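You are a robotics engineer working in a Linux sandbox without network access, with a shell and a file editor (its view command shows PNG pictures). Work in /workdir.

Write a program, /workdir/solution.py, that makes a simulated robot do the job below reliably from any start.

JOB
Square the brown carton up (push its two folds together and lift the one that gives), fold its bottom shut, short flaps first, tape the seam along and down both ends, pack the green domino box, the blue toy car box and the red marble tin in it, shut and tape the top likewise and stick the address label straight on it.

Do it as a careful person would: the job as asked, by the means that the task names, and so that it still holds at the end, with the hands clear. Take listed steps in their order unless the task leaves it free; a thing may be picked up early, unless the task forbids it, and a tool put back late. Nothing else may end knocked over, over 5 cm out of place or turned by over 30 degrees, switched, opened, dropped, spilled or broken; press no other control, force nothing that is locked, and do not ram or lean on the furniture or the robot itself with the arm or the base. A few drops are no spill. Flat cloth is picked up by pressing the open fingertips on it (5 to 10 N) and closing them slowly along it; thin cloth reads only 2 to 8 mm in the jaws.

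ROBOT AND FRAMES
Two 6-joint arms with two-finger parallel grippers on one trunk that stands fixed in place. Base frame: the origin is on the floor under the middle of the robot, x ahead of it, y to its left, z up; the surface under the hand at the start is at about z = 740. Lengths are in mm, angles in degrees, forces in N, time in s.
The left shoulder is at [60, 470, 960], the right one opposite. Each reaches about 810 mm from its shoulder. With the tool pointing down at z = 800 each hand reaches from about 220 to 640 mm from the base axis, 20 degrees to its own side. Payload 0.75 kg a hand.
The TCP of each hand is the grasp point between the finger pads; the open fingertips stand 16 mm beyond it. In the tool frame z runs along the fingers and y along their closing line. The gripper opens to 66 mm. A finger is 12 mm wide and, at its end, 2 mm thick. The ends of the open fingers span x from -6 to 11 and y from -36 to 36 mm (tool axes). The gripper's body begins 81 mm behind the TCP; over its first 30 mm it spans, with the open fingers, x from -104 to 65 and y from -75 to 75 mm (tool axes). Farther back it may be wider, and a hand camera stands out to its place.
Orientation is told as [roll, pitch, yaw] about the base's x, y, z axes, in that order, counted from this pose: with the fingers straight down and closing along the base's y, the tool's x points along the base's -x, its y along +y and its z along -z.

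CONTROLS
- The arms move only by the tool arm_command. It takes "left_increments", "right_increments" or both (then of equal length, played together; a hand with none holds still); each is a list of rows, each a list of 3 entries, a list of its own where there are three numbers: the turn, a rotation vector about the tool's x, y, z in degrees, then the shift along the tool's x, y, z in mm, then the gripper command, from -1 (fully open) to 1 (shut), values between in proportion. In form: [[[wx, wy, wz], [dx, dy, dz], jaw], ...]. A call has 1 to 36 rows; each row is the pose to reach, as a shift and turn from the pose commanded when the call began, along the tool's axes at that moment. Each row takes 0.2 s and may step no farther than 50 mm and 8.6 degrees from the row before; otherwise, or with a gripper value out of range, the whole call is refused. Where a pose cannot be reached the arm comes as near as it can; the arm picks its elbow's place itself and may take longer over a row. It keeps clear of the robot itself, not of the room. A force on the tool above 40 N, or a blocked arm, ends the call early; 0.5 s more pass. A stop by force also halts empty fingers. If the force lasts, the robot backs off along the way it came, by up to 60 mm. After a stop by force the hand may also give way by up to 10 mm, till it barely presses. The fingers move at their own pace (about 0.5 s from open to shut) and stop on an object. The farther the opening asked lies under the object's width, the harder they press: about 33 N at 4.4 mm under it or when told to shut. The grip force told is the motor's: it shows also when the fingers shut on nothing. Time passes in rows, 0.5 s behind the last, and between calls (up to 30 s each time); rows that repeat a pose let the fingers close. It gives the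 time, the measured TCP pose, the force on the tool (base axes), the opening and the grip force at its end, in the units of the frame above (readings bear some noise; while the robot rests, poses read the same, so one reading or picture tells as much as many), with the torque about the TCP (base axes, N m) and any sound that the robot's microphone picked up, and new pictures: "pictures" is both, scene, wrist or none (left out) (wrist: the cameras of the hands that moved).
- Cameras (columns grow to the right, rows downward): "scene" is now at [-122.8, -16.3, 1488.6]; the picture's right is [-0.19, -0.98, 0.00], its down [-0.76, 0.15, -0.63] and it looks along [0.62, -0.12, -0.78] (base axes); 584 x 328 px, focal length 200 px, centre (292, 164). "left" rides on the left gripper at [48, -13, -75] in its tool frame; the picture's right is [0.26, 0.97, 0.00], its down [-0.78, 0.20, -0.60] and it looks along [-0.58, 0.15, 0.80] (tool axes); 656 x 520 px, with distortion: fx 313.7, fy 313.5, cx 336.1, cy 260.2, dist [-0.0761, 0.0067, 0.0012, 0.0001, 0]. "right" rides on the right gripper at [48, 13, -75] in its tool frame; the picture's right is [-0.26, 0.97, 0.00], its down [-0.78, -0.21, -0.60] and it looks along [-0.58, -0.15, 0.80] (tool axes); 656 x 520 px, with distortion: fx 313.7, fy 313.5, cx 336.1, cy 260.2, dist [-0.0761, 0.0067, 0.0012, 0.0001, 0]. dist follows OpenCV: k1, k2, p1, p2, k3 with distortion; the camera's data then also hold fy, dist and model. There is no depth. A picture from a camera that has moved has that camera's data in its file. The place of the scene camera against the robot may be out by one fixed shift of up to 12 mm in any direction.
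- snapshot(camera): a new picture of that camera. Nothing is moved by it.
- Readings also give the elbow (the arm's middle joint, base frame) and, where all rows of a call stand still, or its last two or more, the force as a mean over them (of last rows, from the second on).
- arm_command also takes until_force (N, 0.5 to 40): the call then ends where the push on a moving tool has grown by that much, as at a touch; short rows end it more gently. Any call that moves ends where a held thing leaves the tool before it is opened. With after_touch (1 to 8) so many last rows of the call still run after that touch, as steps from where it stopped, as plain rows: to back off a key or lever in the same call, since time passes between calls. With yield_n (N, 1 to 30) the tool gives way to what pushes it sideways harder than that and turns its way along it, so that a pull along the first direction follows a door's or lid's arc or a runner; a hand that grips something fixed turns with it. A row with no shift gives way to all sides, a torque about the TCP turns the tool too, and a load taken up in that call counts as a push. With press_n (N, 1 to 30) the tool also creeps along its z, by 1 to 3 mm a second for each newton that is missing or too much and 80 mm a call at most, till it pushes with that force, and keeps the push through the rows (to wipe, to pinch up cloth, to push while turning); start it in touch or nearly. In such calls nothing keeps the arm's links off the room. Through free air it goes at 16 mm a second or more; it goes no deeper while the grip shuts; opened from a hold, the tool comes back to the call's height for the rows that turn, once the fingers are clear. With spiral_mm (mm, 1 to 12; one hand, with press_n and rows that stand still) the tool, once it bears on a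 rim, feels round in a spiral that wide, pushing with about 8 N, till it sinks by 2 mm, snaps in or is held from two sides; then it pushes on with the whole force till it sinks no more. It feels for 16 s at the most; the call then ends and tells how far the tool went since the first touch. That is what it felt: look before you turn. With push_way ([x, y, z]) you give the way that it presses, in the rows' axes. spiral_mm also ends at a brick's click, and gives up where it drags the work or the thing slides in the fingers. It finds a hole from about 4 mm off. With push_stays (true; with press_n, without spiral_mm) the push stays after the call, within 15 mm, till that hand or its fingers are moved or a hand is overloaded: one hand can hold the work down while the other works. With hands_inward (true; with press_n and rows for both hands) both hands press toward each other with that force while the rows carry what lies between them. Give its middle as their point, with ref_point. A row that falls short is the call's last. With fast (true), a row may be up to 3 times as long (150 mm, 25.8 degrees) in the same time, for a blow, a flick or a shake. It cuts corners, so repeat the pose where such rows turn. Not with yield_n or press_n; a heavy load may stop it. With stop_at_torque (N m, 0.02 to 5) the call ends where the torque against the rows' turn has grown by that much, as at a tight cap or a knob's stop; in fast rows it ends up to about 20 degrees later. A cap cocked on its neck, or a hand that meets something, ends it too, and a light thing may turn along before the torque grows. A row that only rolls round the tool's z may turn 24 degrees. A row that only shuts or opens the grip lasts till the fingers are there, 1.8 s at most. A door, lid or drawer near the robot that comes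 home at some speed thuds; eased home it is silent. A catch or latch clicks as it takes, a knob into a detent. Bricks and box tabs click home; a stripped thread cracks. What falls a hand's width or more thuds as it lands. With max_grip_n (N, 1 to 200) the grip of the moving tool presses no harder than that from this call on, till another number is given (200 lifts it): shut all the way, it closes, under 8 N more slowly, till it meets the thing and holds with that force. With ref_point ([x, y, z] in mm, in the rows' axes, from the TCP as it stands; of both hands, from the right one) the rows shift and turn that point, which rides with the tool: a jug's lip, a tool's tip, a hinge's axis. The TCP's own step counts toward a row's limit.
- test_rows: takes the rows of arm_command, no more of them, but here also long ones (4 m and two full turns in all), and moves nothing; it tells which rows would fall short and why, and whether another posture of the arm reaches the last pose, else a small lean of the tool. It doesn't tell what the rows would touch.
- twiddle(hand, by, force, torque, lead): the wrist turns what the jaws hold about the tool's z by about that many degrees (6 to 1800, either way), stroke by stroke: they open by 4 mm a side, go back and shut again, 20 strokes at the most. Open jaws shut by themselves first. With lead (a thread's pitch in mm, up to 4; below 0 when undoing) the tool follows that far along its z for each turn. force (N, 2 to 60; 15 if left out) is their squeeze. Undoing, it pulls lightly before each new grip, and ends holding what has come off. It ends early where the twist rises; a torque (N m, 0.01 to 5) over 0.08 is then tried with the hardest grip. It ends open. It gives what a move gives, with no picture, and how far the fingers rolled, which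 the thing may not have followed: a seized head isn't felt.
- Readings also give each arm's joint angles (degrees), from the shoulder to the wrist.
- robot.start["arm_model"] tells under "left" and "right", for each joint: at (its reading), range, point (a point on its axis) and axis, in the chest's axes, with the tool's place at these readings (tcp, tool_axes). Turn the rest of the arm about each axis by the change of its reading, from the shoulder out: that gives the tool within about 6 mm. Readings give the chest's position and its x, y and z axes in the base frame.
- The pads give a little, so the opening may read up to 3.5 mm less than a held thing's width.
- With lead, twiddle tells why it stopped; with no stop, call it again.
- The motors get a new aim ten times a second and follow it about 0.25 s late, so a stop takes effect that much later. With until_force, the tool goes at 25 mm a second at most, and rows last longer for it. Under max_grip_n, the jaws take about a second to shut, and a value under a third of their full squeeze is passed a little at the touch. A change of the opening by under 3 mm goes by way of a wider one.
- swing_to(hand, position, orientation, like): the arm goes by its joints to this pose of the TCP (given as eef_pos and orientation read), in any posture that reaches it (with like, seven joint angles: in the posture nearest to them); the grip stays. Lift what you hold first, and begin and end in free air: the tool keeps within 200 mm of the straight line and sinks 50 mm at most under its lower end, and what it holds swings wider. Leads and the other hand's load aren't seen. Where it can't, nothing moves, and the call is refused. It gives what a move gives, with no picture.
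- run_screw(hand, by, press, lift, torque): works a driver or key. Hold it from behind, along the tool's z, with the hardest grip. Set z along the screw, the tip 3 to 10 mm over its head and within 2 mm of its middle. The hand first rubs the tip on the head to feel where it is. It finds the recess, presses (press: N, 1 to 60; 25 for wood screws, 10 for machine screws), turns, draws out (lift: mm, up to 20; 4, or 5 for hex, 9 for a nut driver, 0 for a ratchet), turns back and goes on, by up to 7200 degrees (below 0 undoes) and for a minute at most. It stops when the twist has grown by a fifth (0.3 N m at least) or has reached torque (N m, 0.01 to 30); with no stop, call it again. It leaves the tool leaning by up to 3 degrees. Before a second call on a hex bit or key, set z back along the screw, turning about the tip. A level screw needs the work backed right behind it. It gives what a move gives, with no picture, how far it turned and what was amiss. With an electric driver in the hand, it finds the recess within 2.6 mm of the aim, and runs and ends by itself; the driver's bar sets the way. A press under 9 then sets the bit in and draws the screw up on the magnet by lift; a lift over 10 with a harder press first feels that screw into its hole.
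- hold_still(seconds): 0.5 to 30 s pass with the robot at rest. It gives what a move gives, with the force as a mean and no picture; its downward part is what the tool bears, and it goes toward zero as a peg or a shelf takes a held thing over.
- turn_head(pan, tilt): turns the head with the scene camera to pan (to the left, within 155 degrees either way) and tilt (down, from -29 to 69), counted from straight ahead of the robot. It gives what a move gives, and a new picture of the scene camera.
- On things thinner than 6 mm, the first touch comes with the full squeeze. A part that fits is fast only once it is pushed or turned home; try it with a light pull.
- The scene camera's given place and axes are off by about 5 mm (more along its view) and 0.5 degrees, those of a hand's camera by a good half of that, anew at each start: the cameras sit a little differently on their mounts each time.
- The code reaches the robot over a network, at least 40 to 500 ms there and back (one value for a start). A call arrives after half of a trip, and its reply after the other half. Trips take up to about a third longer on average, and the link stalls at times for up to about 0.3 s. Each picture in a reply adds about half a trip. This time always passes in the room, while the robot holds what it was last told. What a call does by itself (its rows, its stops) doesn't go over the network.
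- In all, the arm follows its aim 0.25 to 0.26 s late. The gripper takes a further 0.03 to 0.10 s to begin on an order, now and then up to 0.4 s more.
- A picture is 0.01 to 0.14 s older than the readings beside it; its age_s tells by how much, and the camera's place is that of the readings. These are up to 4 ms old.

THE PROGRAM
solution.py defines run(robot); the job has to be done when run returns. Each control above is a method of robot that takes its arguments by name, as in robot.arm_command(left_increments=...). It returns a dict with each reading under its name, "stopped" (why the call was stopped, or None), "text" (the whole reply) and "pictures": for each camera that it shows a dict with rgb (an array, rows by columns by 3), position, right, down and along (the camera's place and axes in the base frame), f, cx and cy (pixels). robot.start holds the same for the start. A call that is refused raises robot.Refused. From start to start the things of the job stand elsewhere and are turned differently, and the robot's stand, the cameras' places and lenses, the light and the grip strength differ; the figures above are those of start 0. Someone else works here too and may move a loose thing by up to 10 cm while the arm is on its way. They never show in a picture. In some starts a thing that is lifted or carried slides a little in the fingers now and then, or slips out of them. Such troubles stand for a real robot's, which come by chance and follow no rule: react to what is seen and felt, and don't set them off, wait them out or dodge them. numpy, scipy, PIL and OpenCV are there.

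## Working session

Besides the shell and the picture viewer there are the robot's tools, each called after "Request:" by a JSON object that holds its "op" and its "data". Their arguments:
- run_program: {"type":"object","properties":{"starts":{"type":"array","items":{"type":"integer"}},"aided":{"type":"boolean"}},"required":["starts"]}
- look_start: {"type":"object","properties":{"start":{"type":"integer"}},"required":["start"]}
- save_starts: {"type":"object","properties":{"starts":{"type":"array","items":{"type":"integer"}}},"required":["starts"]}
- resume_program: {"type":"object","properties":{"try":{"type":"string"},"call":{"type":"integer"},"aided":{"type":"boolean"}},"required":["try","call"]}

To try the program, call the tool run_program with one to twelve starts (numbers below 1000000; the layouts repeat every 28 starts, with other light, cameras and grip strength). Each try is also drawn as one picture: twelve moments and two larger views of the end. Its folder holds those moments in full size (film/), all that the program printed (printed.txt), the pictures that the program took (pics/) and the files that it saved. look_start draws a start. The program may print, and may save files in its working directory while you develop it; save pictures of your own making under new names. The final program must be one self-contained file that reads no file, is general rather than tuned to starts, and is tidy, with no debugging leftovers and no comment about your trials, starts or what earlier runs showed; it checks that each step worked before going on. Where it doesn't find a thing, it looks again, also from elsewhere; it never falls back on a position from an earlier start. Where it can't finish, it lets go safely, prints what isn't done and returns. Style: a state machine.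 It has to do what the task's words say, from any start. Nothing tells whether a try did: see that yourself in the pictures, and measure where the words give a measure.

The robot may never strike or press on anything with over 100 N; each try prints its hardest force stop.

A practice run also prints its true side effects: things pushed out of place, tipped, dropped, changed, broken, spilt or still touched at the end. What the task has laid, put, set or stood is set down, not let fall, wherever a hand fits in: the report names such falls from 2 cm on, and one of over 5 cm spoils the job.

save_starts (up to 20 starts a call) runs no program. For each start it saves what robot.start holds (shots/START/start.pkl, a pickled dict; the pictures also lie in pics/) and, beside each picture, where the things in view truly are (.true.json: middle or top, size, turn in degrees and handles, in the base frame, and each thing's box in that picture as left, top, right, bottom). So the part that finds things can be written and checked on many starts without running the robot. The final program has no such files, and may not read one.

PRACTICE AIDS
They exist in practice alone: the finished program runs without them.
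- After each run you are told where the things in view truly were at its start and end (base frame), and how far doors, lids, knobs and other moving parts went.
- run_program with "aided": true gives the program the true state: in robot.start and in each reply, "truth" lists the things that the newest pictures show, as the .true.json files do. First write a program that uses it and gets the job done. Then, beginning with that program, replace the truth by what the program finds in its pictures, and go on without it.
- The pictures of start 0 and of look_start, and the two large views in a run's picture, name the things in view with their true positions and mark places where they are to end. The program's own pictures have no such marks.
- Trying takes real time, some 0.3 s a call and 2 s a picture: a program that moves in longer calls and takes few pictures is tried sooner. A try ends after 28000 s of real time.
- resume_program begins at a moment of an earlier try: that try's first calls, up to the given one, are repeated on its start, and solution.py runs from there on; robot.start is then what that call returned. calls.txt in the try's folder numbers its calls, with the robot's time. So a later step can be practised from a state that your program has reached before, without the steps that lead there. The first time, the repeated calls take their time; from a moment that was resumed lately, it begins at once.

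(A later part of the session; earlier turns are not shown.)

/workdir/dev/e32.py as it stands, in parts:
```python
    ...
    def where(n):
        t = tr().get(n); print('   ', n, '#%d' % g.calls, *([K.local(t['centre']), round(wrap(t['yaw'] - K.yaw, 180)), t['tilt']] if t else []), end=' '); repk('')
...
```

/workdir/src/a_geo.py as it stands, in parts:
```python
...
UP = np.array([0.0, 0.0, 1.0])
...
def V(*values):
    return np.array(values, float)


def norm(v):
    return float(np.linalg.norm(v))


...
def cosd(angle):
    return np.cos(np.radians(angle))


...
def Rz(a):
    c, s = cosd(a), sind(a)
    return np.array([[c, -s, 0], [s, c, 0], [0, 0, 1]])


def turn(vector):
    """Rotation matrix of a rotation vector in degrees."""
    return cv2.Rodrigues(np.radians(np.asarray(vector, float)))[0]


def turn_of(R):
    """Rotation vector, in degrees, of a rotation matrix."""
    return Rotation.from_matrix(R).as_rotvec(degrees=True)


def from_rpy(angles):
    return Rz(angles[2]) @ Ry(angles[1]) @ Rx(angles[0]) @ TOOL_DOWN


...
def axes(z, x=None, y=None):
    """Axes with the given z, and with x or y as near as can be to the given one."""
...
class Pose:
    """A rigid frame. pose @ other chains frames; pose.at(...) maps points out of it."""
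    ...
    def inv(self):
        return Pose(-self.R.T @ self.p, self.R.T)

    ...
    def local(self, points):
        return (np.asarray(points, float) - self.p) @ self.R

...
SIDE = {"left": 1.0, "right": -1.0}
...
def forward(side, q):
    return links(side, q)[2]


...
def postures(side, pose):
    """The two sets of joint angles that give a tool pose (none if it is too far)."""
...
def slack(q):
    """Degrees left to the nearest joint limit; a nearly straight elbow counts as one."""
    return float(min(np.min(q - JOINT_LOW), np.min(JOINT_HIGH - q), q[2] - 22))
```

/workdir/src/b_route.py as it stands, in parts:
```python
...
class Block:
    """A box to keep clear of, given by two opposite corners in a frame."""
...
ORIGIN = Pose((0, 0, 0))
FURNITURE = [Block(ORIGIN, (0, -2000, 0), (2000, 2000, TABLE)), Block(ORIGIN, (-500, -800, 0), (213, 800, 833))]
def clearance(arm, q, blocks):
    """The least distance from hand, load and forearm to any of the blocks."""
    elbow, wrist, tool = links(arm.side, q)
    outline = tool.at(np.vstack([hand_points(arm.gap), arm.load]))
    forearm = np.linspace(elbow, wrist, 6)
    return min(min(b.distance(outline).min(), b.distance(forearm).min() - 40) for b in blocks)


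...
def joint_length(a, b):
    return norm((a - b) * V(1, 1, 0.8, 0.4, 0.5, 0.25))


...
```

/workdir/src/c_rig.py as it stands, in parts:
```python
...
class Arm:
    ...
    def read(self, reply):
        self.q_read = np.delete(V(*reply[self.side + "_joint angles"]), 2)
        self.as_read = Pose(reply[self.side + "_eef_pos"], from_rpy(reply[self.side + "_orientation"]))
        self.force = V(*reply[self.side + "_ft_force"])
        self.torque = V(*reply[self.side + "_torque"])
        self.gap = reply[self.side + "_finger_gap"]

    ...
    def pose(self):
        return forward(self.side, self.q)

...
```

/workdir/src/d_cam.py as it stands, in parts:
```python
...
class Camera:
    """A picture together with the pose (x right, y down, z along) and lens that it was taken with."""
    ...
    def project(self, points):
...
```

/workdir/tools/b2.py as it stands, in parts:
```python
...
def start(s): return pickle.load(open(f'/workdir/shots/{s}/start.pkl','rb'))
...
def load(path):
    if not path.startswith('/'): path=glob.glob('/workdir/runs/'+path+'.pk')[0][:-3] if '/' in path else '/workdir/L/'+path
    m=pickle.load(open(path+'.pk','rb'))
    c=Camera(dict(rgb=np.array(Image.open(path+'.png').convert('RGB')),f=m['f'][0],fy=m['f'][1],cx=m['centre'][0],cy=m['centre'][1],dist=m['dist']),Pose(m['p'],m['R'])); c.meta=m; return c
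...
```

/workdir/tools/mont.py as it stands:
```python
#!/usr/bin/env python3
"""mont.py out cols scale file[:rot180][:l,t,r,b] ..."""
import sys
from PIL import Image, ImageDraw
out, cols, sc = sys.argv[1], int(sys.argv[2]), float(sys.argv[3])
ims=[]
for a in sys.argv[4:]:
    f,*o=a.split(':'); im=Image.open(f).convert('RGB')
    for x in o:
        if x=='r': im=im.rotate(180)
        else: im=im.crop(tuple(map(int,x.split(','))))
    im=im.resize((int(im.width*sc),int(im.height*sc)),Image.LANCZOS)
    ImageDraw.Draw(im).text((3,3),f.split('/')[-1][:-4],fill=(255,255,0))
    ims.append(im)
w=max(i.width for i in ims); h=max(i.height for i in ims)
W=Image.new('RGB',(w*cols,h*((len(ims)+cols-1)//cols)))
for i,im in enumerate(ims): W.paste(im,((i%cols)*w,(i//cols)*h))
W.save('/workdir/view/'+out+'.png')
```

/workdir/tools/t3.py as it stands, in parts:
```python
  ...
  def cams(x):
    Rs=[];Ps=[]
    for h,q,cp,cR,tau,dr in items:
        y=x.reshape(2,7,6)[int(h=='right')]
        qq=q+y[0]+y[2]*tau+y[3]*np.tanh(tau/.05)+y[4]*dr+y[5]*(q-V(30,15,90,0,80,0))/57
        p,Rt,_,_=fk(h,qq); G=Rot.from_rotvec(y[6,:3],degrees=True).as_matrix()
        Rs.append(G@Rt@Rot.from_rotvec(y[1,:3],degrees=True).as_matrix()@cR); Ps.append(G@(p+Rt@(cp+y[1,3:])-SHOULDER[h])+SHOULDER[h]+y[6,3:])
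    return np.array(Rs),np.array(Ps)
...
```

View /workdir/view/a.png

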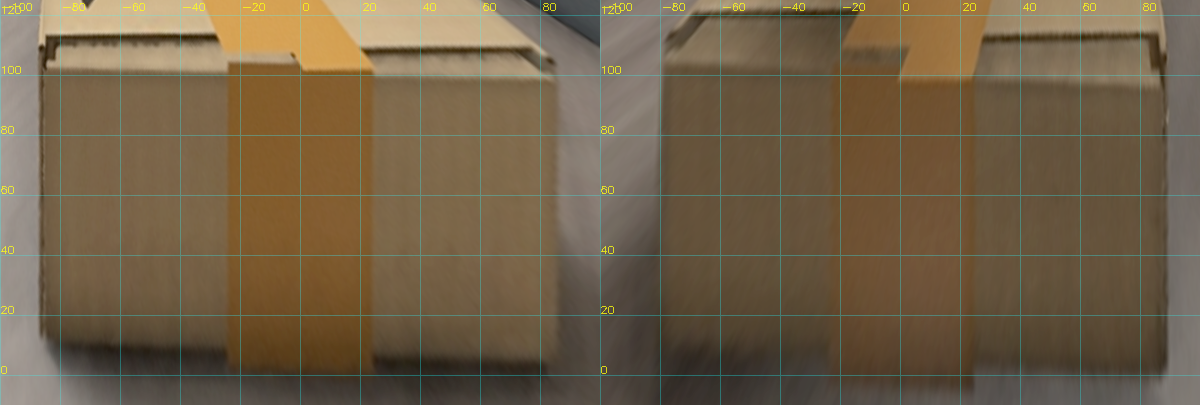

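```bash
cd /workdir; cat tools/ba.py; echo ------; cat tools/t3.py; echo -----; cat dev/e2.py | head -60
```

```text
exec(open('/workdir/tools/base.py').read())
from scipy.optimize import least_squares
from scipy.sparse import lil_matrix
run, s = sys.argv[1], int(sys.argv[2])
out = pickle.load(open(f'/workdir/runs/{run}/cal.pkl','rb'))
D=[]
for h,r in out:
    c=r['pictures'][h]; c['rgb']=cv2.imdecode(np.frombuffer(c['rgb'],np.uint8),1)
    if h!='scene': D.append((h,r,c))
mask={}
for h in ('left','right'):
    S=np.array([c['rgb'].mean(2) for hh,r,c in D if hh==h]); m=np.percentile(S,75,axis=0)<62
    mask[h]=(~cv2.dilate(m.astype(np.uint8),np.ones((13,13),np.uint8)).astype(bool)).astype(np.uint8)
sift=cv2.SIFT_create(contrastThreshold=0.015, enable_precise_upscale=True)
F=[]
for h,r,c in D:
    k,d=sift.detectAndCompute(cv2.cvtColor(c['rgb'],cv2.COLOR_RGB2GRAY),mask[h])
    uv=np.array([x.pt for x in k]); d=np.sqrt(d/d.sum(1,keepdims=True))
    cc=dict(c,right=V(1,0,0),down=V(0,1,0),along=V(0,0,1))
    F.append((uv,d.astype(np.float32),rays(cc,uv)[:,:2]))
print([len(f[0]) for f in F])
bf=cv2.BFMatcher(); par={}
def find(a):
    while par.setdefault(a,a)!=a: par[a]=par[par[a]]; a=par[a]
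    return a
def CR(c): return np.column_stack([c['right'],c['down'],c['along']])
for i in range(len(D)):
    for j in range(i):
        m=[a for a,b in bf.knnMatch(F[i][1],F[j][1],k=2) if a.distance<0.75*b.distance]
        if len(m)<15: continue
        a=np.array([x.queryIdx for x in m]); b=np.array([x.trainIdx for x in m])
        E,inl=cv2.findEssentialMat(F[i][2][a],F[j][2][b],np.eye(3),cv2.USAC_MAGSAC,0.999,0.8/313)
        if E is None or inl.sum()<15: continue
        for x,y in zip(a[inl[:,0]>0],b[inl[:,0]>0]): par[find((i,x))]=find((j,y))
tr={}
for k in list(par): tr.setdefault(find(k),[]).append(k)
tr=[t for t in tr.values() if len(t)>=4 and len({i for i,_ in t})==len(t)]
Rs=np.array([CR(c) for _,_,c in D]); Ps=np.array([c['position'] for _,_,c in D])
def tri(t,Rs,Ps):
    A=np.zeros((3,3)); b=np.zeros(3)
    for i,k in t:
        d=unit(Rs[i]@np.append(F[i][2][k],1)); M=np.eye(3)-np.outer(d,d); A+=M; b+=M@Ps[i]
    return np.linalg.solve(A+1e-6*np.eye(3),b+1e-6*V(500,0,750))
X=np.array([tri(t,Rs,Ps) for t in tr])
ok=(X[:,2]>650)&(X[:,2]<1100)&(X[:,0]>200)&(X[:,0]<1000)&(abs(X[:,1])<800)
tr=[t for t,o in zip(tr,ok) if o]; X=X[ok]
ci=np.array([i for t in tr for i,_ in t]); pi=np.array([n for n,t in enumerate(tr) for _ in t]); ob=np.array([F[i][2][k] for t in tr for i,k in t])
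print(len(tr),len(ci),np.bincount(ci))
N=len(D); R=Rs.copy(); P=Ps.copy()
for it,sc in enumerate([30,20,10,10,5,5,3,2,1.5,1,1,1,.7,.7,.7,.7,.7,.7,.7,.7]):
    d=X[pi]-P[ci]; xc=np.einsum('nji,nj->ni',R[ci],d); z=np.maximum(xc[:,2],30)
    e=(xc[:,:2]/z[:,None]-ob)*313; w=1/(1+(e**2).sum(1)/sc**2)
    Jp=np.zeros((len(ci),2,3)); Jp[:,0,0]=Jp[:,1,1]=313/z; Jp[:,:,2]=-313*xc[:,:2]/z[:,None]**2
    JX=np.einsum('nij,nkj->nik',Jp,R[ci]); Jc=np.concatenate([np.cross(JX,d[:,None,:]),-JX],2)
    U=np.zeros((N,6,6)); Vv=np.zeros((len(X),3,3)); W=np.zeros((N,len(X),6,3)); gc=np.zeros((N,6)); gx=np.zeros((len(X),3))
    np.add.at(U,ci,np.einsum('n,nij,nik->njk',w,Jc,Jc)); np.add.at(Vv,pi,np.einsum('n,nij,nik->njk',w,JX,JX)); W[ci,pi]=np.einsum('n,nij,nik->njk',w,Jc,JX)
    np.add.at(gc,ci,np.einsum('n,nij,ni->nj',w,Jc,e)); np.add.at(gx,pi,np.einsum('n,nij,ni->nj',w,JX,e))
    pr=np.array([1/.1**2]*3+[1/20**2]*3)*.25
    for i in range(N): U[i]+=np.diag(pr); gc[i]+=pr*np.r_[np.radians(rv(R[i]@Rs[i].T)),P[i]-Ps[i]]
    Vi=np.linalg.inv(Vv+1e-5*np.eye(3)); WV=np.einsum('ipab,pbc->ipac',W,Vi)
    S=-WV.transpose(0,2,1,3).reshape(N*6,-1)@W.transpose(0,2,1,3).reshape(N*6,-1).T
    for i in range(N): S[6*i:6*i+6,6*i:6*i+6]+=U[i]
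    dc=-np.linalg.solve(S,(gc-np.einsum('ipac,pc->ia',WV,gx)).ravel()).reshape(N,6)
    dx=-np.einsum('pab,pb->pa',Vi,gx+np.einsum('ipab,ia->pb',W,dc))
    R=Rot.from_rotvec(dc[:,:3]).as_matrix()@R; P=P+dc[:,3:]; X=X+dx
en=np.hypot(*e.T); print('median',np.median(en),(en<1).mean())
good=np.bincount(ci,en<1)
pickle.dump(dict(ci=ci,pi=pi,ob=ob,en=en,D=D,R=R,P=P,X=X,good=good,xn=np.bincount(pi,en<1)),open(f'/workdir/runs/ba_{s}.pkl','wb'))
------
src=open('/workdir/tools/t.py').read().split('for s in (7,0):')[0]; exec(src)
for s in (0,7):
  B=pickle.load(open(f'/workdir/runs/ba_{s}.pkl','rb')); ci,pi,ob=B['ci'],B['pi'],B['ob']
  items=[]
  for (h,r,c) in B['D']:
    Rc=np.column_stack([c['right'],c['down'],c['along']]); p=V(*r[h+'_eef_pos']); Rt=rpy(*r[h+'_orientation']); q=joints(r,h)
    items.append((h,q,Rt.T@(c['position']-p),Rt.T@Rc,chain(h,q),np.sign(r['cmdq']-q)))
  def cams(x):
    Rs=[];Ps=[]
    for h,q,cp,cR,tau,dr in items:
        y=x.reshape(2,7,6)[int(h=='right')]
        qq=q+y[0]+y[2]*tau+y[3]*np.tanh(tau/.05)+y[4]*dr+y[5]*(q-V(30,15,90,0,80,0))/57
        p,Rt,_,_=fk(h,qq); G=Rot.from_rotvec(y[6,:3],degrees=True).as_matrix()
        Rs.append(G@Rt@Rot.from_rotvec(y[1,:3],degrees=True).as_matrix()@cR); Ps.append(G@(p+Rt@(cp+y[1,3:])-SHOULDER[h])+SHOULDER[h]+y[6,3:])
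    return np.array(Rs),np.array(Ps)
  for name,use in (('off+cam',[]),('sag',[2]),('sag+bl',[2,3]),('sag+gain',[2,5]),('sag+base',[2,6]),('all',[2,3,4,5,6])):
    sig=np.full((2,7,6),1e-4); sig[:,0]=3; sig[:,1]=[.3,.3,.3,2,2,2]
    for u in use: sig[:,u]=1 if u!=6 else [1,1,1,5,5,5]
    sig=sig.ravel(); act=np.where(sig>1e-3)[0]; x=np.zeros(84); X=B['X'].copy(); N=len(items)
    for it,sc in enumerate([30,10,5,2,1,.7,.7,.7,.7,.7]):
        R,P=cams(x)
        if it<2:
          T=np.zeros((N,6,len(act)))
          for n,k in enumerate(act):
            R2,P2=cams(x+.01*(np.arange(84)==k)); T[:,:3,n]=Rot.from_matrix(R2@R.transpose(0,2,1)).as_rotvec()/.01; T[:,3:,n]=(P2-P)/.01
        d=X[pi]-P[ci]; xc=np.einsum('nji,nj->ni',R[ci],d); z=np.maximum(xc[:,2],30)
        e=(xc[:,:2]/z[:,None]-ob)*313; w=1/(1+(e**2).sum(1)/sc**2)*(B['en']<2)
        Jp=np.zeros((len(ci),2,3)); Jp[:,0,0]=Jp[:,1,1]=313/z; Jp[:,:,2]=-313*xc[:,:2]/z[:,None]**2
        JX=np.einsum('nij,nkj->nik',Jp,R[ci]); Jc=np.concatenate([np.cross(JX,d[:,None,:]),-JX],2)@T[ci]
        Jw=Jc*w[:,None,None]; K=len(act)
        U=Jw.reshape(-1,K).T@Jc.reshape(-1,K)+np.diag(1/sig[act]**2); gc=Jw.reshape(-1,K).T@e.ravel()+x[act]/sig[act]**2
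        Vv=np.zeros((len(X),3,3)); W=np.zeros((len(X),K,3)); gx=np.zeros((len(X),3))
        np.add.at(Vv,pi,np.einsum('n,nij,nik->njk',w,JX,JX)); np.add.at(W,pi,Jw.transpose(0,2,1)@JX); np.add.at(gx,pi,np.einsum('n,nij,ni->nj',w,JX,e))
        Vi=np.linalg.inv(Vv+1e-5*np.eye(3)); WV=W@Vi
        dc=-np.linalg.solve(U-np.einsum('pac,pbc->ab',WV,W),gc-np.einsum('pac,pc->a',WV,gx))
        X=X-np.einsum('pab,pb->pa',Vi,gx+np.einsum('pab,a->pb',W,dc)); x[act]+=dc
    en=np.hypot(*e.T); tb=X[(abs(X[:,2]-740)<6)&(B['xn']>4)]
    print(s,name,'median %.3f'%np.median(en[B['en']<2]),'free %.3f'%np.median(B['en'][B['en']<2]),'table',len(tb),np.median(tb[:,2]).round(1))
    if name in('off+cam','sag+gain','sag+base','sag+bl'):
      for y in x.reshape(2,7,6): print('   ',*[y[k] for k in [0,1]+use])
-----
import pickle
def jpath(h, qa, qb):
    n = 1
    while True:
        P = [fk(h, qa + (qb - qa) * k / n) for k in range(n + 1)]
        if all(np.linalg.norm(a[0] - b[0]) < 45 and np.linalg.norm(rv(a[1].T @ b[1])) < 8 for a, b in zip(P, P[1:])): return P[1:]
        n += 1
def sample(h, q, rng):
    s = -SIGN[h]
    while True:
        p = V(rng.uniform(280, 560), s * rng.uniform(-100, 450), rng.uniform(900, 1080))
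        az = rng.uniform(-180, 180); tilt = rng.uniform(0, 85)
        R = Rz(az) @ Ry(-tilt) @ Rz(rng.uniform(-180, 180)) @ R0
        look = R @ V(-0.58, 0.15 * s, 0.8); c = p + R @ V(48, -13 * s, -75)
        if look @ unit(V(520, 0, 760) - c) < np.cos(np.radians(25)): continue
        S = ik(h, p, R)
        if not S: continue
        t = S[0]
        if margin(t) < 8 or t[4] < 15 or abs(t[3]) > 110 or t[1] < -30: continue
        P = jpath(h, q, t)
        if all(a[0][2] > 880 and a[0][0] < 600 and a[0][0] > 250 and a[3][2] > 940 and s * a[0][1] < 520 for a in P): return t, P
def run(robot):
    g = Rig(robot); rng = np.random.default_rng(1); out = []
    g.go(left=(V(330, 520, 1050), rpy(0, 0, 0)), right=(V(330, -520, 1050), rpy(0, 0, 0)))
    out.append(('scene', robot.snapshot(camera='scene')))
    print(robot.test_rows(left_increments=[[[0,0,0],[-500,0,0],-1]]))
    for h in ('left', 'right'):
        q = q0 = ik(h, *g.cmd[h])[0]
        for i in range(26):
            t, P = sample(h, q, rng); q = t
            r = g.go(**{h: [(a[0], a[1]) for a in P]}, step=50, dstep=8.5, hold=2, pictures='wrist')
            print(h, i, t, joints(r, h) - t, g.pose(h)[0] - g.cmd[h][0], g.force(h), r['stopped'])
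            r['cmdq'] = t; out.append((h, r))
        g.go(**{h: [(a[0], a[1]) for a in jpath(h, q, q0)]}, step=50, dstep=8.5)
    for _, r in out:
        for c in r['pictures'].values(): c['rgb'] = cv2.imencode('.jpg', c['rgb'], [1, 97])[1].tobytes()
    pickle.dump(out, open('cal.pkl', 'wb'))
    print(' ' * 2500)
```

```bash
cd /workdir; python3 tools/mont.py m 5 0.9 $(for s in 0 1 2 3 4 5 6 8 9 10 11 12 13 14 15 16 19 22 24 27; do echo shots/$s/pics/000_scene.png:130,30,440,210; done)
```

```text
(no output)
```

View /workdir/view/m.png

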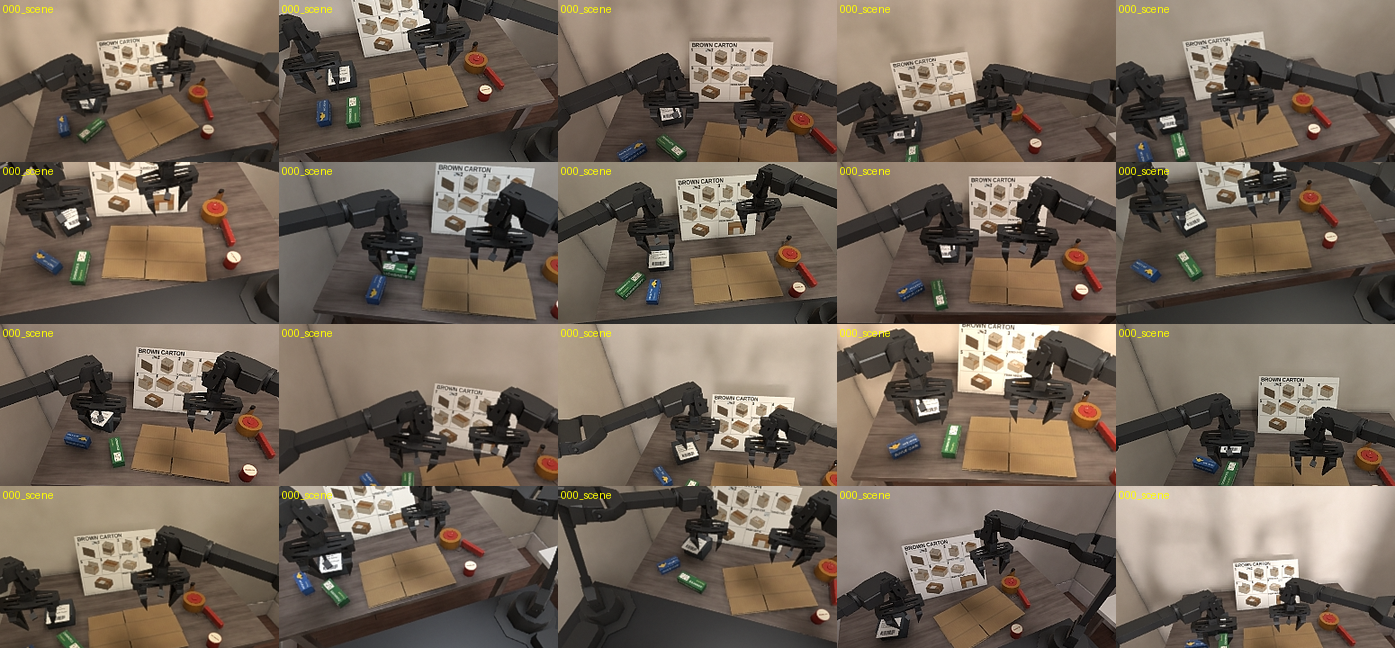

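```bash
cd /workdir; time python3 tools/t3.py 2>&1 | cut -c1-200 | head -50; cat tools/base.py | head -70
```

```text
0 off+cam median 0.647 free 0.326 table 40 742.5
    [ 0.59 -0.47  0.48  0.31 -3.11 -2.29] [-0.23 -0.14  0.08  1.51 -2.88 -5.06]
    [-0.62 -0.43 -0.04 -0.18  1.15  2.43] [-0.04 -0.16  0.02 -2.14 -1.15  1.74]
0 sag median 0.598 free 0.326 table 48 741.0
0 sag+bl median 0.597 free 0.326 table 48 740.9
    [ 0.59 -0.16  0.66  0.34 -3.13 -2.24] [-0.25 -0.1   0.09  1.4  -3.23 -6.02] [ 0.   -0.   -0.09 -0.28 -0.42  0.  ] [ 0.   -0.02  0.07  0.05  0.03  0.  ]
    [-0.6  -0.35 -0.15 -0.17  1.1   2.41] [-0.13 -0.07  0.04 -2.79 -1.88  2.86] [ 0.   -0.    0.06  0.4   0.54  0.  ] [ 0.   -0.04 -0.02  0.01 -0.03  0.  ]
0 sag+gain median 0.583 free 0.326 table 52 740.5
    [ 0.55 -0.49  0.66  0.31 -3.19 -2.3 ] [-0.26 -0.07  0.08  1.31 -3.22 -5.97] [ 0.    0.09 -0.12 -0.27 -0.4   0.  ] [-0.08 -0.5  -0.01 -0.04 -0.1   0.01]
    [-0.61 -0.65 -0.06 -0.17  1.04  2.36] [-0.14 -0.06  0.04 -3.08 -2.16  3.02] [ 0.    0.08 -0.03  0.13  0.42  0.  ] [-0.15 -0.66 -0.12 -0.12 -0.04 -0.03]
0 sag+base median 0.562 free 0.326 table 53 739.0
    [ 0.57  0.41  0.45  0.34 -3.25 -2.18] [-0.18  0.06  0.09  0.47 -3.04 -5.21] [ 0.   -0.   -0.02  0.37  0.05  0.  ] [-0.15 -0.4  -0.06 -1.    0.1  -0.46]
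    [-0.58 -0.72  0.07 -0.18  1.17  2.41] [-0.1  -0.12  0.02 -2.24 -1.57  1.55] [ 0.    0.01 -0.01  0.11  0.16  0.  ] [-0.13  0.68 -0.06  0.99 -0.1   0.42]
0 all median 0.512 free 0.326 table 44 740.6
7 off+cam median 0.548 free 0.311 table 89 739.9
    [ 0.55  0.13 -0.08 -1.68  0.49 -0.14] [ 0.17  0.01 -0.05 -2.    2.72 -0.35]
    [ 1.86  0.07  0.18 -4.76 -0.85 -2.96] [-0.09 -0.1  -0.02  3.57  1.36 -3.7 ]
7 sag median 0.534 free 0.311 table 91 739.2
7 sag+bl median 0.523 free 0.311 table 91 739.4
    [ 0.61  0.17  0.07 -1.67  0.48 -0.12] [ 0.19  0.03 -0.05 -2.23  2.81  0.01] [-0.   -0.   -0.05  0.02  0.07 -0.  ] [-0.    0.02  0.01  0.    0.03 -0.  ]
    [ 1.84 -0.15  0.06 -4.76 -0.91 -2.95] [-0.16 -0.06 -0.02  3.47  1.14 -3.65] [-0.    0.02  0.09  0.35 -0.07 -0.  ] [-0.   -0.02  0.01 -0.06  0.01 -0.  ]
7 sag+gain median 0.507 free 0.311 table 96 739.0
    [ 0.47 -0.18  0.4  -1.69  0.52 -0.14] [ 0.19  0.04 -0.05 -2.25  2.74 -0.15] [ 0.    0.05 -0.14 -0.16  0.24  0.  ] [ 0.04 -0.33 -0.06 -0.09 -0.02  0.  ]
    [ 1.89 -0.85  0.19 -4.75 -0.88 -2.97] [-0.11 -0.06 -0.01  3.44  1.27 -3.18] [ 0.    0.17 -0.04  0.34  0.11  0.  ] [-0.06 -0.8   0.16  0.08  0.03  0.03]
7 sag+base median 0.499 free 0.311 table 95 737.6
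    [ 0.59  0.12  0.07 -1.68  0.5  -0.17] [ 0.17  0.02 -0.05 -2.13  2.88 -0.02] [-0.    0.   -0.04  0.02  0.19 -0.  ] [ 0.09  0.29 -0.06  1.14 -2.56  0.56]
    [ 1.35 -0.62  0.32 -4.76 -0.83 -3.  ] [-0.11 -0.1  -0.02  3.88  1.27 -4.82] [-0.    0.03  0.06 -0.08 -0.19 -0.  ] [-0.32  0.44  0.15 -1.14  2.56 -0.57]
7 all median 0.469 free 0.311 table 94 738.2
exec(open('/workdir/dev/lib0.py').read()); exec(open('/workdir/dev/kin.py').read())
import pickle, glob, os, sys
from PIL import Image
def load(path):
    c = json.load(open(path + '.json'))
    c = {k: (np.array(v, float) if isinstance(v, list) else v) for k, v in c.items()}
    c['rgb'] = np.array(Image.open(path + '.png').convert('RGB')); return c
def start(s): return pickle.load(open(f'/workdir/shots/{s}/start.pkl', 'rb'))
def truth(s):
    T = {}
    for c in ['left', 'right', 'scene']:
        for t in json.load(open(f'/workdir/shots/{s}/pics/000_{c}.true.json'))['things']: T[t['name']] = t
    return T
def save(im, name='a'): Image.fromarray(np.clip(im,0,255).astype(np.uint8)).save(f'/workdir/view/{name}.png')
def boxpts(t):
    c=V(*t['centre']); s=V(*t['size'])/2; R=Rz(t['yaw'])
    return np.array([c+R@(s*V(a,b,d)) for a in(-1,1) for b in(-1,1) for d in(-1,1)])
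EDGES=[(0,1),(0,2),(0,4),(1,3),(1,5),(2,3),(2,6),(3,7),(4,5),(4,6),(5,7),(6,7)]
def line(im,cam,a,b,col=(0,255,255),S=1):
    P=np.linspace(a,b,12); ok=(P-cam['position'])@cam['along']>20
    uv=(project(cam,P[ok])+.5)*S-.5 if ok.any() else []
    if len(uv)>1 and np.abs(uv).max()<5000: cv2.polylines(im,[np.round(uv*16).astype(np.int32)],False,col,1,cv2.LINE_AA,4)
def big(cam,S): return cv2.resize(cam['rgb'],None,fx=S,fy=S,interpolation=cv2.INTER_CUBIC)
COL={'r':(220,0,0),'b':(0,0,220),'k':(0,0,0),'g':(0,150,0),'m':(200,0,200),'c':(0,170,170)}
def plot(series,title='',W=260,H=220):
    """series: list of (xs, ys, style) style like 'ro','b-'"""
    im=np.full((H,W,3),255,np.uint8); xs=np.concatenate([np.ravel(s[0]) for s in series]); ys=np.concatenate([np.ravel(s[1]) for s in series])
    x0,x1,y0,y1=xs.min(),xs.max()+1e-6,ys.min(),ys.max()+1e-6
    f=lambda x,y:(int(35+(x-x0)/(x1-x0)*(W-45)),int(H-20-(y-y0)/(y1-y0)*(H-35)))
    def ticks(a,b):
        s=10**np.floor(np.log10((b-a)/3)); s*=1 if (b-a)/s<7 else 2 if (b-a)/s<14 else 5
        return np.arange(np.ceil(a/s)*s,b,s)
    for t in ticks(x0,x1): cv2.line(im,f(t,y0),f(t,y1),(220,)*3); cv2.putText(im,'%g'%round(t,4),(f(t,0)[0]-10,H-5),0,.33,(0,0,0))
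    for t in ticks(y0,y1): cv2.line(im,f(x0,t),f(x1,t),(220,)*3); cv2.putText(im,'%g'%round(t,4),(0,f(0,t)[1]+3),0,.33,(0,0,0))
    for x,y,st in series:
        P=[f(a,b) for a,b in zip(np.ravel(x),np.ravel(y))]
        if '-' in st: cv2.polylines(im,[np.int32(P)],False,COL[st[0]],1,cv2.LINE_AA)
        for p in P:
            if 'o' in st: cv2.circle(im,p,2,COL[st[0]],-1)
            if 'x' in st: cv2.drawMarker(im,p,COL[st[0]],cv2.MARKER_TILTED_CROSS,5)
    cv2.putText(im,title,(40,11),0,.4,(0,0,0)); return im
real	0m32.788s
user	0m43.248s
sys	0m0.843s
```

```bash
cd /workdir; cat > /tmp/g.py <<'E'
exec(open('/workdir/tools/b2.py').read())
for s in (0,7):
    B=pickle.load(open(f'/workdir/runs/ba_{s}.pkl','rb')); X=B['X'][B['xn']>3]
    lf=X[(X[:,0]>690)&(X[:,2]>760)]; print(s,len(X),len(lf),np.percentile(lf,[1,50,99],axis=0), 'table',(abs(X[:,2]-740)<4).sum())
    print(np.histogram(X[(X[:,0]<690)][:,2],np.arange(730,830,5))[0])
for s in range(28):
    S=start(s); c=S['pictures']['scene']; C=Camera(c)
    uv=C.project(np.array([[230,450,740],[230,-560,740],[800,-560,740],[800,450,740]]))
    print(s,c['rgb'].shape[:2],round(c['f']),C.pose.p.round(),S['head pan, tilt'],uv.min(0).round(),uv.max(0).round(),S['pictures']['left']['rgb'].shape[:2],round(S['pictures']['left']['f']),S['left_eef_pos'],S['right_eef_pos'],S['chest position'])
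E
python3 /tmp/g.py
```

```text
0 724 306 [[ 723.6 -311.   764.7]
 [ 793.1 -110.2  882.7]
 [ 857.6   66.3  992.9]] table 49
[15 34 26 39 43 13 19  8 61 35  2  0 13  0  3 13 63  5  0]
7 858 323 [[ 733.7 -261.4  766.2]
 [ 805.9  -45.9  883.3]
 [ 867.1  104.1  986.2]] table 72
[ 24  46  45  75  14  12  12   9  22 105   8   4   2   1   0  71  37   1   0]
0 (328, 584) 200 [-123.  -16. 1489.] [-11.0, 51.1] [151. 112.] [400. 236.] (520, 656) 314 [338.3, 106.5, 1014.6] [370.3, -195.3, 1035.5] [-0.0, 0.0, 959.9]
1 (328, 584) 237 [-129.  -18. 1482.] [-13.4, 55.9] [122.  77.] [411. 232.] (520, 656) 314 [382.1, 169.8, 989.3] [310.7, -170.2, 1081.9] [-0.1, -0.0, 960.0]
2 (328, 584) 243 [-115.    1. 1497.] [0.7, 45.5] [154. 138.] [469. 255.] (520, 656) 314 [338.8, 102.9, 1027.1] [321.4, -148.1, 1018.5] [-0.0, 0.1, 960.0]
3 (328, 584) 225 [-116.  -25. 1501.] [-15.4, 43.0] [108. 139.] [402. 303.] (520, 656) 314 [326.2, 138.5, 1024.9] [316.7, -159.5, 1031.6] [-0.1, 0.1, 960.0]
4 (328, 584) 233 [-120.  -25. 1496.] [-15.9, 46.5] [105. 122.] [403. 289.] (520, 656) 314 [328.0, 134.9, 1043.4] [273.8, -94.3, 1077.1] [-0.0, -0.0, 959.9]
5 (328, 584) 241 [-136.  -13. 1475.] [-10.5, 61.2] [130.  49.] [423. 199.] (520, 656) 314 [270.0, 105.7, 1063.0] [318.4, -154.6, 1038.9] [-0.1, -0.1, 960.0]
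6 (328, 584) 272 [-121.   10. 1490.] [6.6, 50.4] [163. 103.] [509. 257.] (520, 656) 314 [327.3, 135.6, 994.9] [333.2, -118.2, 1037.5] [-0.1, 0.1, 960.2]
7 (328, 584) 268 [-132.    6. 1477.] [4.3, 59.2] [159.  57.] [491. 199.] (520, 656) 314 [331.0, 126.6, 999.4] [329.5, -128.2, 988.6] [0.1, 0.0, 960.0]
8 (328, 584) 208 [-129.   -9. 1480.] [-6.3, 56.9] [161.  89.] [416. 203.] (520, 656) 314 [340.6, 96.1, 1013.2] [421.6, -260.6, 1008.0] [-0.0, 0.0, 960.0]
9 (328, 584) 217 [-124.    1. 1485.] [0.6, 53.5] [173. 107.] [444. 208.] (520, 656) 314 [276.6, 89.1, 1058.0] [269.8, -107.6, 1072.3] [0.1, -0.0, 960.0]
10 (328, 584) 228 [-135.  -13. 1475.] [-10.5, 61.0] [138.  57.] [416. 198.] (520, 656) 314 [370.5, 193.8, 1000.7] [335.6, -113.2, 1045.8] [0.0, -0.1, 960.0]
11 (328, 584) 235 [-121.    3. 1490.] [1.8, 50.5] [165. 115.] [462. 229.] (520, 656) 314 [326.2, 138.8, 1029.5] [313.5, -165.3, 1048.0] [0.0, -0.1, 959.8]
12 (328, 584) 243 [-112.   11. 1504.] [6.5, 41.6] [171. 151.] [498. 296.] (520, 656) 314 [274.6, 94.1, 1077.1] [333.5, -119.2, 1053.6] [-0.1, 0.1, 960.2]
13 (328, 584) 210 [-114.   14. 1500.] [8.3, 43.6] [194. 144.] [474. 274.] (520, 656) 314 [335.1, 116.5, 1053.7] [332.5, -121.1, 998.5] [-0.0, -0.1, 959.9]
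14 (328, 584) 272 [-121.    2. 1489.] [1.2, 50.9] [144. 106.] [487. 236.] (520, 656) 314 [323.5, 144.6, 1044.3] [329.8, -129.5, 1047.7] [-0.0, 0.0, 960.1]
15 (328, 584) 238 [-112.    5. 1502.] [2.9, 42.4] [162. 151.] [478. 276.] (520, 656) 314 [331.0, 125.6, 1017.7] [332.5, -121.5, 983.1] [-0.1, -0.1, 960.1]
16 (328, 584) 241 [-116.  -22. 1500.] [-13.7, 43.5] [102. 136.] [416. 304.] (520, 656) 314 [375.6, 184.2, 1012.5] [313.5, -164.8, 1081.5] [0.0, 0.0, 959.9]
17 (328, 584) 208 [-118.   -9. 1494.] [-5.8, 47.3] [157. 130.] [421. 244.] (520, 656) 314 [330.5, 127.2, 1023.3] [333.4, -119.2, 1013.2] [0.1, 0.1, 960.0]
18 (328, 584) 196 [-124.  -17. 1487.] [-11.3, 51.9] [154. 110.] [396. 232.] (520, 656) 314 [370.9, 192.2, 995.0] [317.8, -156.5, 1034.2] [-0.0, -0.0, 960.0]
19 (328, 584) 220 [-135.  -25. 1478.] [-18.9, 58.8] [121.  66.] [387. 230.] (520, 656) 314 [273.7, 96.9, 1066.5] [398.6, -208.8, 1006.8] [0.1, 0.0, 960.0]
20 (328, 584) 260 [-128.    8. 1481.] [6.0, 56.6] [168.  73.] [493. 217.] (520, 656) 314 [329.6, 129.9, 1045.5] [328.7, -131.4, 1056.6] [-0.0, -0.1, 960.1]
21 (328, 584) 253 [-119.    5. 1492.] [3.2, 48.8] [160. 119.] [483. 248.] (520, 656) 314 [274.9, 94.0, 1080.5] [318.7, -154.0, 1019.8] [0.0, 0.1, 959.9]
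22 (328, 584) 197 [-138.   20. 1474.] [15.8, 61.8] [221.  67.] [467. 210.] (520, 656) 314 [387.1, 157.9, 961.4] [328.8, -131.7, 1022.7] [0.1, -0.0, 960.0]
23 (328, 584) 203 [-128.   14. 1482.] [9.8, 55.9] [204.  94.] [460. 219.] (520, 656) 314 [274.6, 94.0, 1059.1] [324.1, -143.9, 1035.1] [0.1, 0.2, 960.1]
24 (328, 584) 202 [-126.  -37. 1493.] [-24.6, 48.3] [106. 118.] [364. 293.] (520, 656) 314 [348.3, 61.0, 959.5] [362.2, -289.6, 1064.0] [0.1, -0.1, 960.1]
25 (328, 584) 262 [-112.   -6. 1502.] [-3.4, 42.3] [125. 149.] [469. 288.] (520, 656) 314 [254.0, 654.4, 1080.3] [328.4, -132.5, 1034.9] [0.1, -0.1, 959.9]
26 (328, 584) 222 [-133.  -22. 1479.] [-16.3, 57.9] [126.  71.] [395. 227.] (520, 656) 314 [321.6, 149.3, 1057.1] [275.8, -91.4, 1083.1] [0.1, -0.1, 960.1]
27 (328, 584) 202 [-111.  -13. 1507.] [-7.4, 39.6] [148. 159.] [417. 283.] (520, 656) 314 [341.7, 93.4, 991.2] [377.8, -179.6, 991.8] [0.0, 0.1, 960.0]
```

```bash
cd /workdir; cat > tools/design.py <<'E'
exec(open('/workdir/tools/b2.py').read())
rng=np.random.default_rng(int(sys.argv[1])); NP=int(sys.argv[2])
S=start(7); mounts={}; cams={}; masks={}
for h in ('left','right'):
    c=Camera(S['pictures'][h]); cams[h]=c; mounts[h]=Pose(S[h+'_eef_pos'],from_rpy(S[h+'_orientation'])).inv()@c.pose
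    st=np.array([start(s)['pictures'][h]['rgb'].mean(2) for s in range(0,28,2)]); masks[h]=cv2.dilate((np.percentile(st,75,axis=0)<62).astype(np.uint8),np.ones((15,15)))==0
clouds=[]
for s in (0,7):
    B=pickle.load(open(f'/workdir/runs/ba_{s}.pkl','rb')); X=B['X'][B['xn']>3]; lf=(X[:,0]>690)&(X[:,2]>760)
    clouds.append((X,np.where(lf[:,None],V(-.87,0,.5),UP)))
def campose(h,q,x): return forward(h,q+x[:6])@Pose(mounts[h].p+x[9:12],turn(x[6:9])@mounts[h].R)
def tw(a,b): return np.r_[turn_of(b.R@a.R.T),b.p-a.p]
def info(h,q):
    P=campose(h,q,np.zeros(12)); c=cams[h]; c.pose=P; out=[]
    T=np.array([tw(P,campose(h,q,.01*e))/.01 for e in np.eye(12)]).T
    Gm=np.zeros((6,7)); Gm[:3,:3]=np.eye(3); d=P.p-V(600,0,740); Gm[3:,:3]=np.radians(np.cross(np.eye(3),d).T); Gm[3:,3:6]=np.eye(3); Gm[3:,6]=d/100
    J=np.zeros((6,31)); k=12*(h=='right'); J[:,k:k+12]=T; J[:,24:]=Gm
    for X,Nn in clouds:
        uv=c.project(X); d=X-P.p; r=np.linalg.norm(d,axis=1); ok=(uv>10).all(1)&(uv[:,0]<646)&(uv[:,1]<510)&(P.local(X)[:,2]>100)&(-(d*Nn).sum(1)/r>cosd(52))&(r>220)&(r<720)
        ok[ok]=masks[h][uv[ok,1].astype(int),uv[ok,0].astype(int)]
        if (ok&(Nn[:,0]<0)).sum()<110 and ok.sum()<330: return None
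        xc=P.local(X[ok]); z=xc[:,2]; Jp=np.zeros((len(z),2,3)); Jp[:,0,0]=Jp[:,1,1]=313/z; Jp[:,:,2]=-313*xc[:,:2]/z[:,None]**2
        JX=Jp@P.R.T; Jc=np.concatenate([np.radians(np.cross(JX,d[ok][:,None])),-JX],2).reshape(-1,6)
        C=np.linalg.inv(Jc.T@Jc*.06)+np.diag(np.r_[[.07**2]*3,[.4**2]*3]); out.append(J.T@np.linalg.inv(C)@J)
    return np.array(out)
KEEP=FURNITURE+[Block(ORIGIN,(0,-800,0),(1000,800,830)),Block(ORIGIN,(680,-500,0),(1000,400,1030))]
class A: gap=66; load=np.zeros((0,3))
cand={'left':[],'right':[]}
for h in cand:
    a=A(); a.side=h; t0=time.time()
    while len(cand[h])<500 and time.time()-t0<100:
        eye=V(rng.uniform(250,620),SIDE[h]*rng.uniform(-200,420),rng.uniform(920,1250)); tg=V(rng.uniform(450,820),rng.uniform(-250,200),800)
        P=Pose(eye,axes(tg-eye,x=V(.01,1,0))@Rz(rng.uniform(0,360)))@mounts[h].inv(); qs=postures(h,P)
        if not qs: continue
        q=qs[0].round()
        if slack(q)<10 or q[4]<18 or abs(q[3])>125 or abs(q[5])>150 or q[1]<-20 or clearance(a,q,KEEP)<45: continue
        I=info(h,q)
        if I is not None: cand[h].append((q,I))
    print(h,len(cand[h]))
WORK={'left':[(65,32,89,-27,30,45),(47,39,73,33,64,87),(64,25,117,-114,24,135),(41,38,111,-135,42,-121),(40,25,100,0,55,40),(55,40,75,0,65,50),(20,45,80,90,70,-40)],
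      'right':[(4,52,66,79,63,-63),(25,13,99,69,30,-72),(93,32,85,-83,60,54),(39,39,77,5,49,-18),(6,28,129,-140,15,-26),(53,18,116,3,10,86),(45,30,100,0,50,45)]}
Wm=np.zeros((31,31))
for h,qs in WORK.items():
    for q in qs:
        q=V(*q); P=forward(h,q); J=np.zeros((6,31)); k=12*(h=='right'); J[:,k:k+6]=np.array([tw(P,forward(h,q+.01*e))/.01 for e in np.eye(6)]).T; J[:3]*=1.7; Wm+=J.T@J/14
prior=np.diag(1/np.r_[np.tile([2]*6+[.25]*3+[3]*3,2),[50]*7]**2); prior[29,29]+=1/1.**2; prior[24,24]+=1/.4**2; prior[25,25]+=1/.4**2
cost=lambda I:np.sqrt(np.einsum('...ij,ji->...',np.linalg.inv(I),Wm)).mean(-1)
pick={h:list(rng.choice(len(cand[h]),NP,replace=False)) for h in cand}; II={h:np.array([c[1] for c in cand[h]]) for h in cand}
for sweep in range(5):
    for i in range(NP):
        for h in cand:
            rest=prior+sum(II[g][pick[g]].sum(0) for g in cand)-II[h][pick[h][i]]; c=cost(rest+II[h]); c[[p for j,p in enumerate(pick[h]) if j!=i]]=99; pick[h][i]=int(c.argmin())
    print(sweep,c.min())
import itertools
for h in cand:
    qs=[cand[h][i][0] for i in pick[h]]; park=V(0,0,90,0,85,0); D=np.array([[joint_length(a,b) for a in qs+[park]] for b in qs+[park]])
    o=min(itertools.permutations(range(NP)),key=lambda o:D[NP,o[0]]+D[o[-1],NP]+sum(D[a,b] for a,b in zip(o,o[1:]))) if NP<10 else range(NP)
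    print(h,[tuple(int(v) for v in qs[i]) for i in o]); print([tuple(int(v) for v in campose(h,qs[i],np.zeros(12)).p) for i in o])
E
python3 tools/design.py 0 8
```

```text
left 500
right 500
0 0.931828070144955
1 0.9202610990699488
2 0.9167733984805365
3 0.9075951689397913
4 0.907074495762317
left [(66, -12, 144, -113, 46, -14), (67, 40, 65, -54, 33, -138), (70, 55, 42, -73, 107, -88), (60, 59, 40, -63, 99, -3), (28, 39, 40, 12, 79, -93), (42, 45, 70, 91, 20, -14), (4, 2, 97, 58, 42, 129), (-14, -15, 111, 65, 81, 25)]
[(283, 251, 1066), (368, -101, 1048), (358, 15, 1063), (400, 79, 965), (572, 221, 1085), (460, -10, 961), (539, 374, 1188), (341, 404, 1209)]
right [(-20, -19, 141, 64, 75, -28), (51, 5, 117, -39, 24, -10), (59, -9, 118, -97, 25, -140), (81, 52, 58, -74, 78, -137), (71, 55, 43, -46, 108, 27), (50, 58, 34, -18, 36, 104), (27, 40, 33, 30, 113, 57), (7, 36, 39, 64, 84, 122)]
[(254, -417, 1053), (343, -210, 978), (300, -113, 1168), (278, 109, 984), (271, -24, 953), (491, 81, 988), (449, -163, 1152), (608, -277, 1235)]
```

```bash
cd /workdir; python3 - <<'E'
s=open('tools/design.py').read()
s=s.replace("        if I is not None: cand[h].append((q,I))","        if I is not None and (I2:=info('right',q)) is not None: cand[h].append((q,I+I2))")
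s=s.replace("cand={'left':[],'right':[]}","cand={'left':[]}").replace("<500 and time.time()-t0<100","<900 and time.time()-t0<200").replace("rng.uniform(-250,200)","rng.uniform(-200,200)")
s=s.replace("    clouds.append((X,np.where","    X=X+lf[:,None]*V(0,-30 if s==0 else 50,0)\n    clouds.append((X,np.where")
open('tools/design2.py','w').write(s)
E
python3 tools/design2.py 0 9
```

```text
left 900
0 0.8848588227696899
1 0.87633351369352
2 0.87633351369352
3 0.87633351369352
4 0.87633351369352
left [(-14, -15, 111, 65, 81, 25), (10, 32, 102, 93, 75, -43), (32, 37, 60, 44, 60, 85), (73, 46, 51, -33, 72, 42), (60, 60, 39, -63, 100, -4), (76, 57, 48, -85, 101, -94), (68, 41, 61, -49, 42, -146), (73, 0, 148, -111, 58, 36), (30, -15, 125, -12, 23, -106)]
[(341, 404, 1209), (437, 267, 968), (503, 65, 1077), (255, -47, 958), (399, 79, 962), (315, -35, 1040), (366, -103, 1049), (255, 271, 976), (400, 341, 1088)]
```

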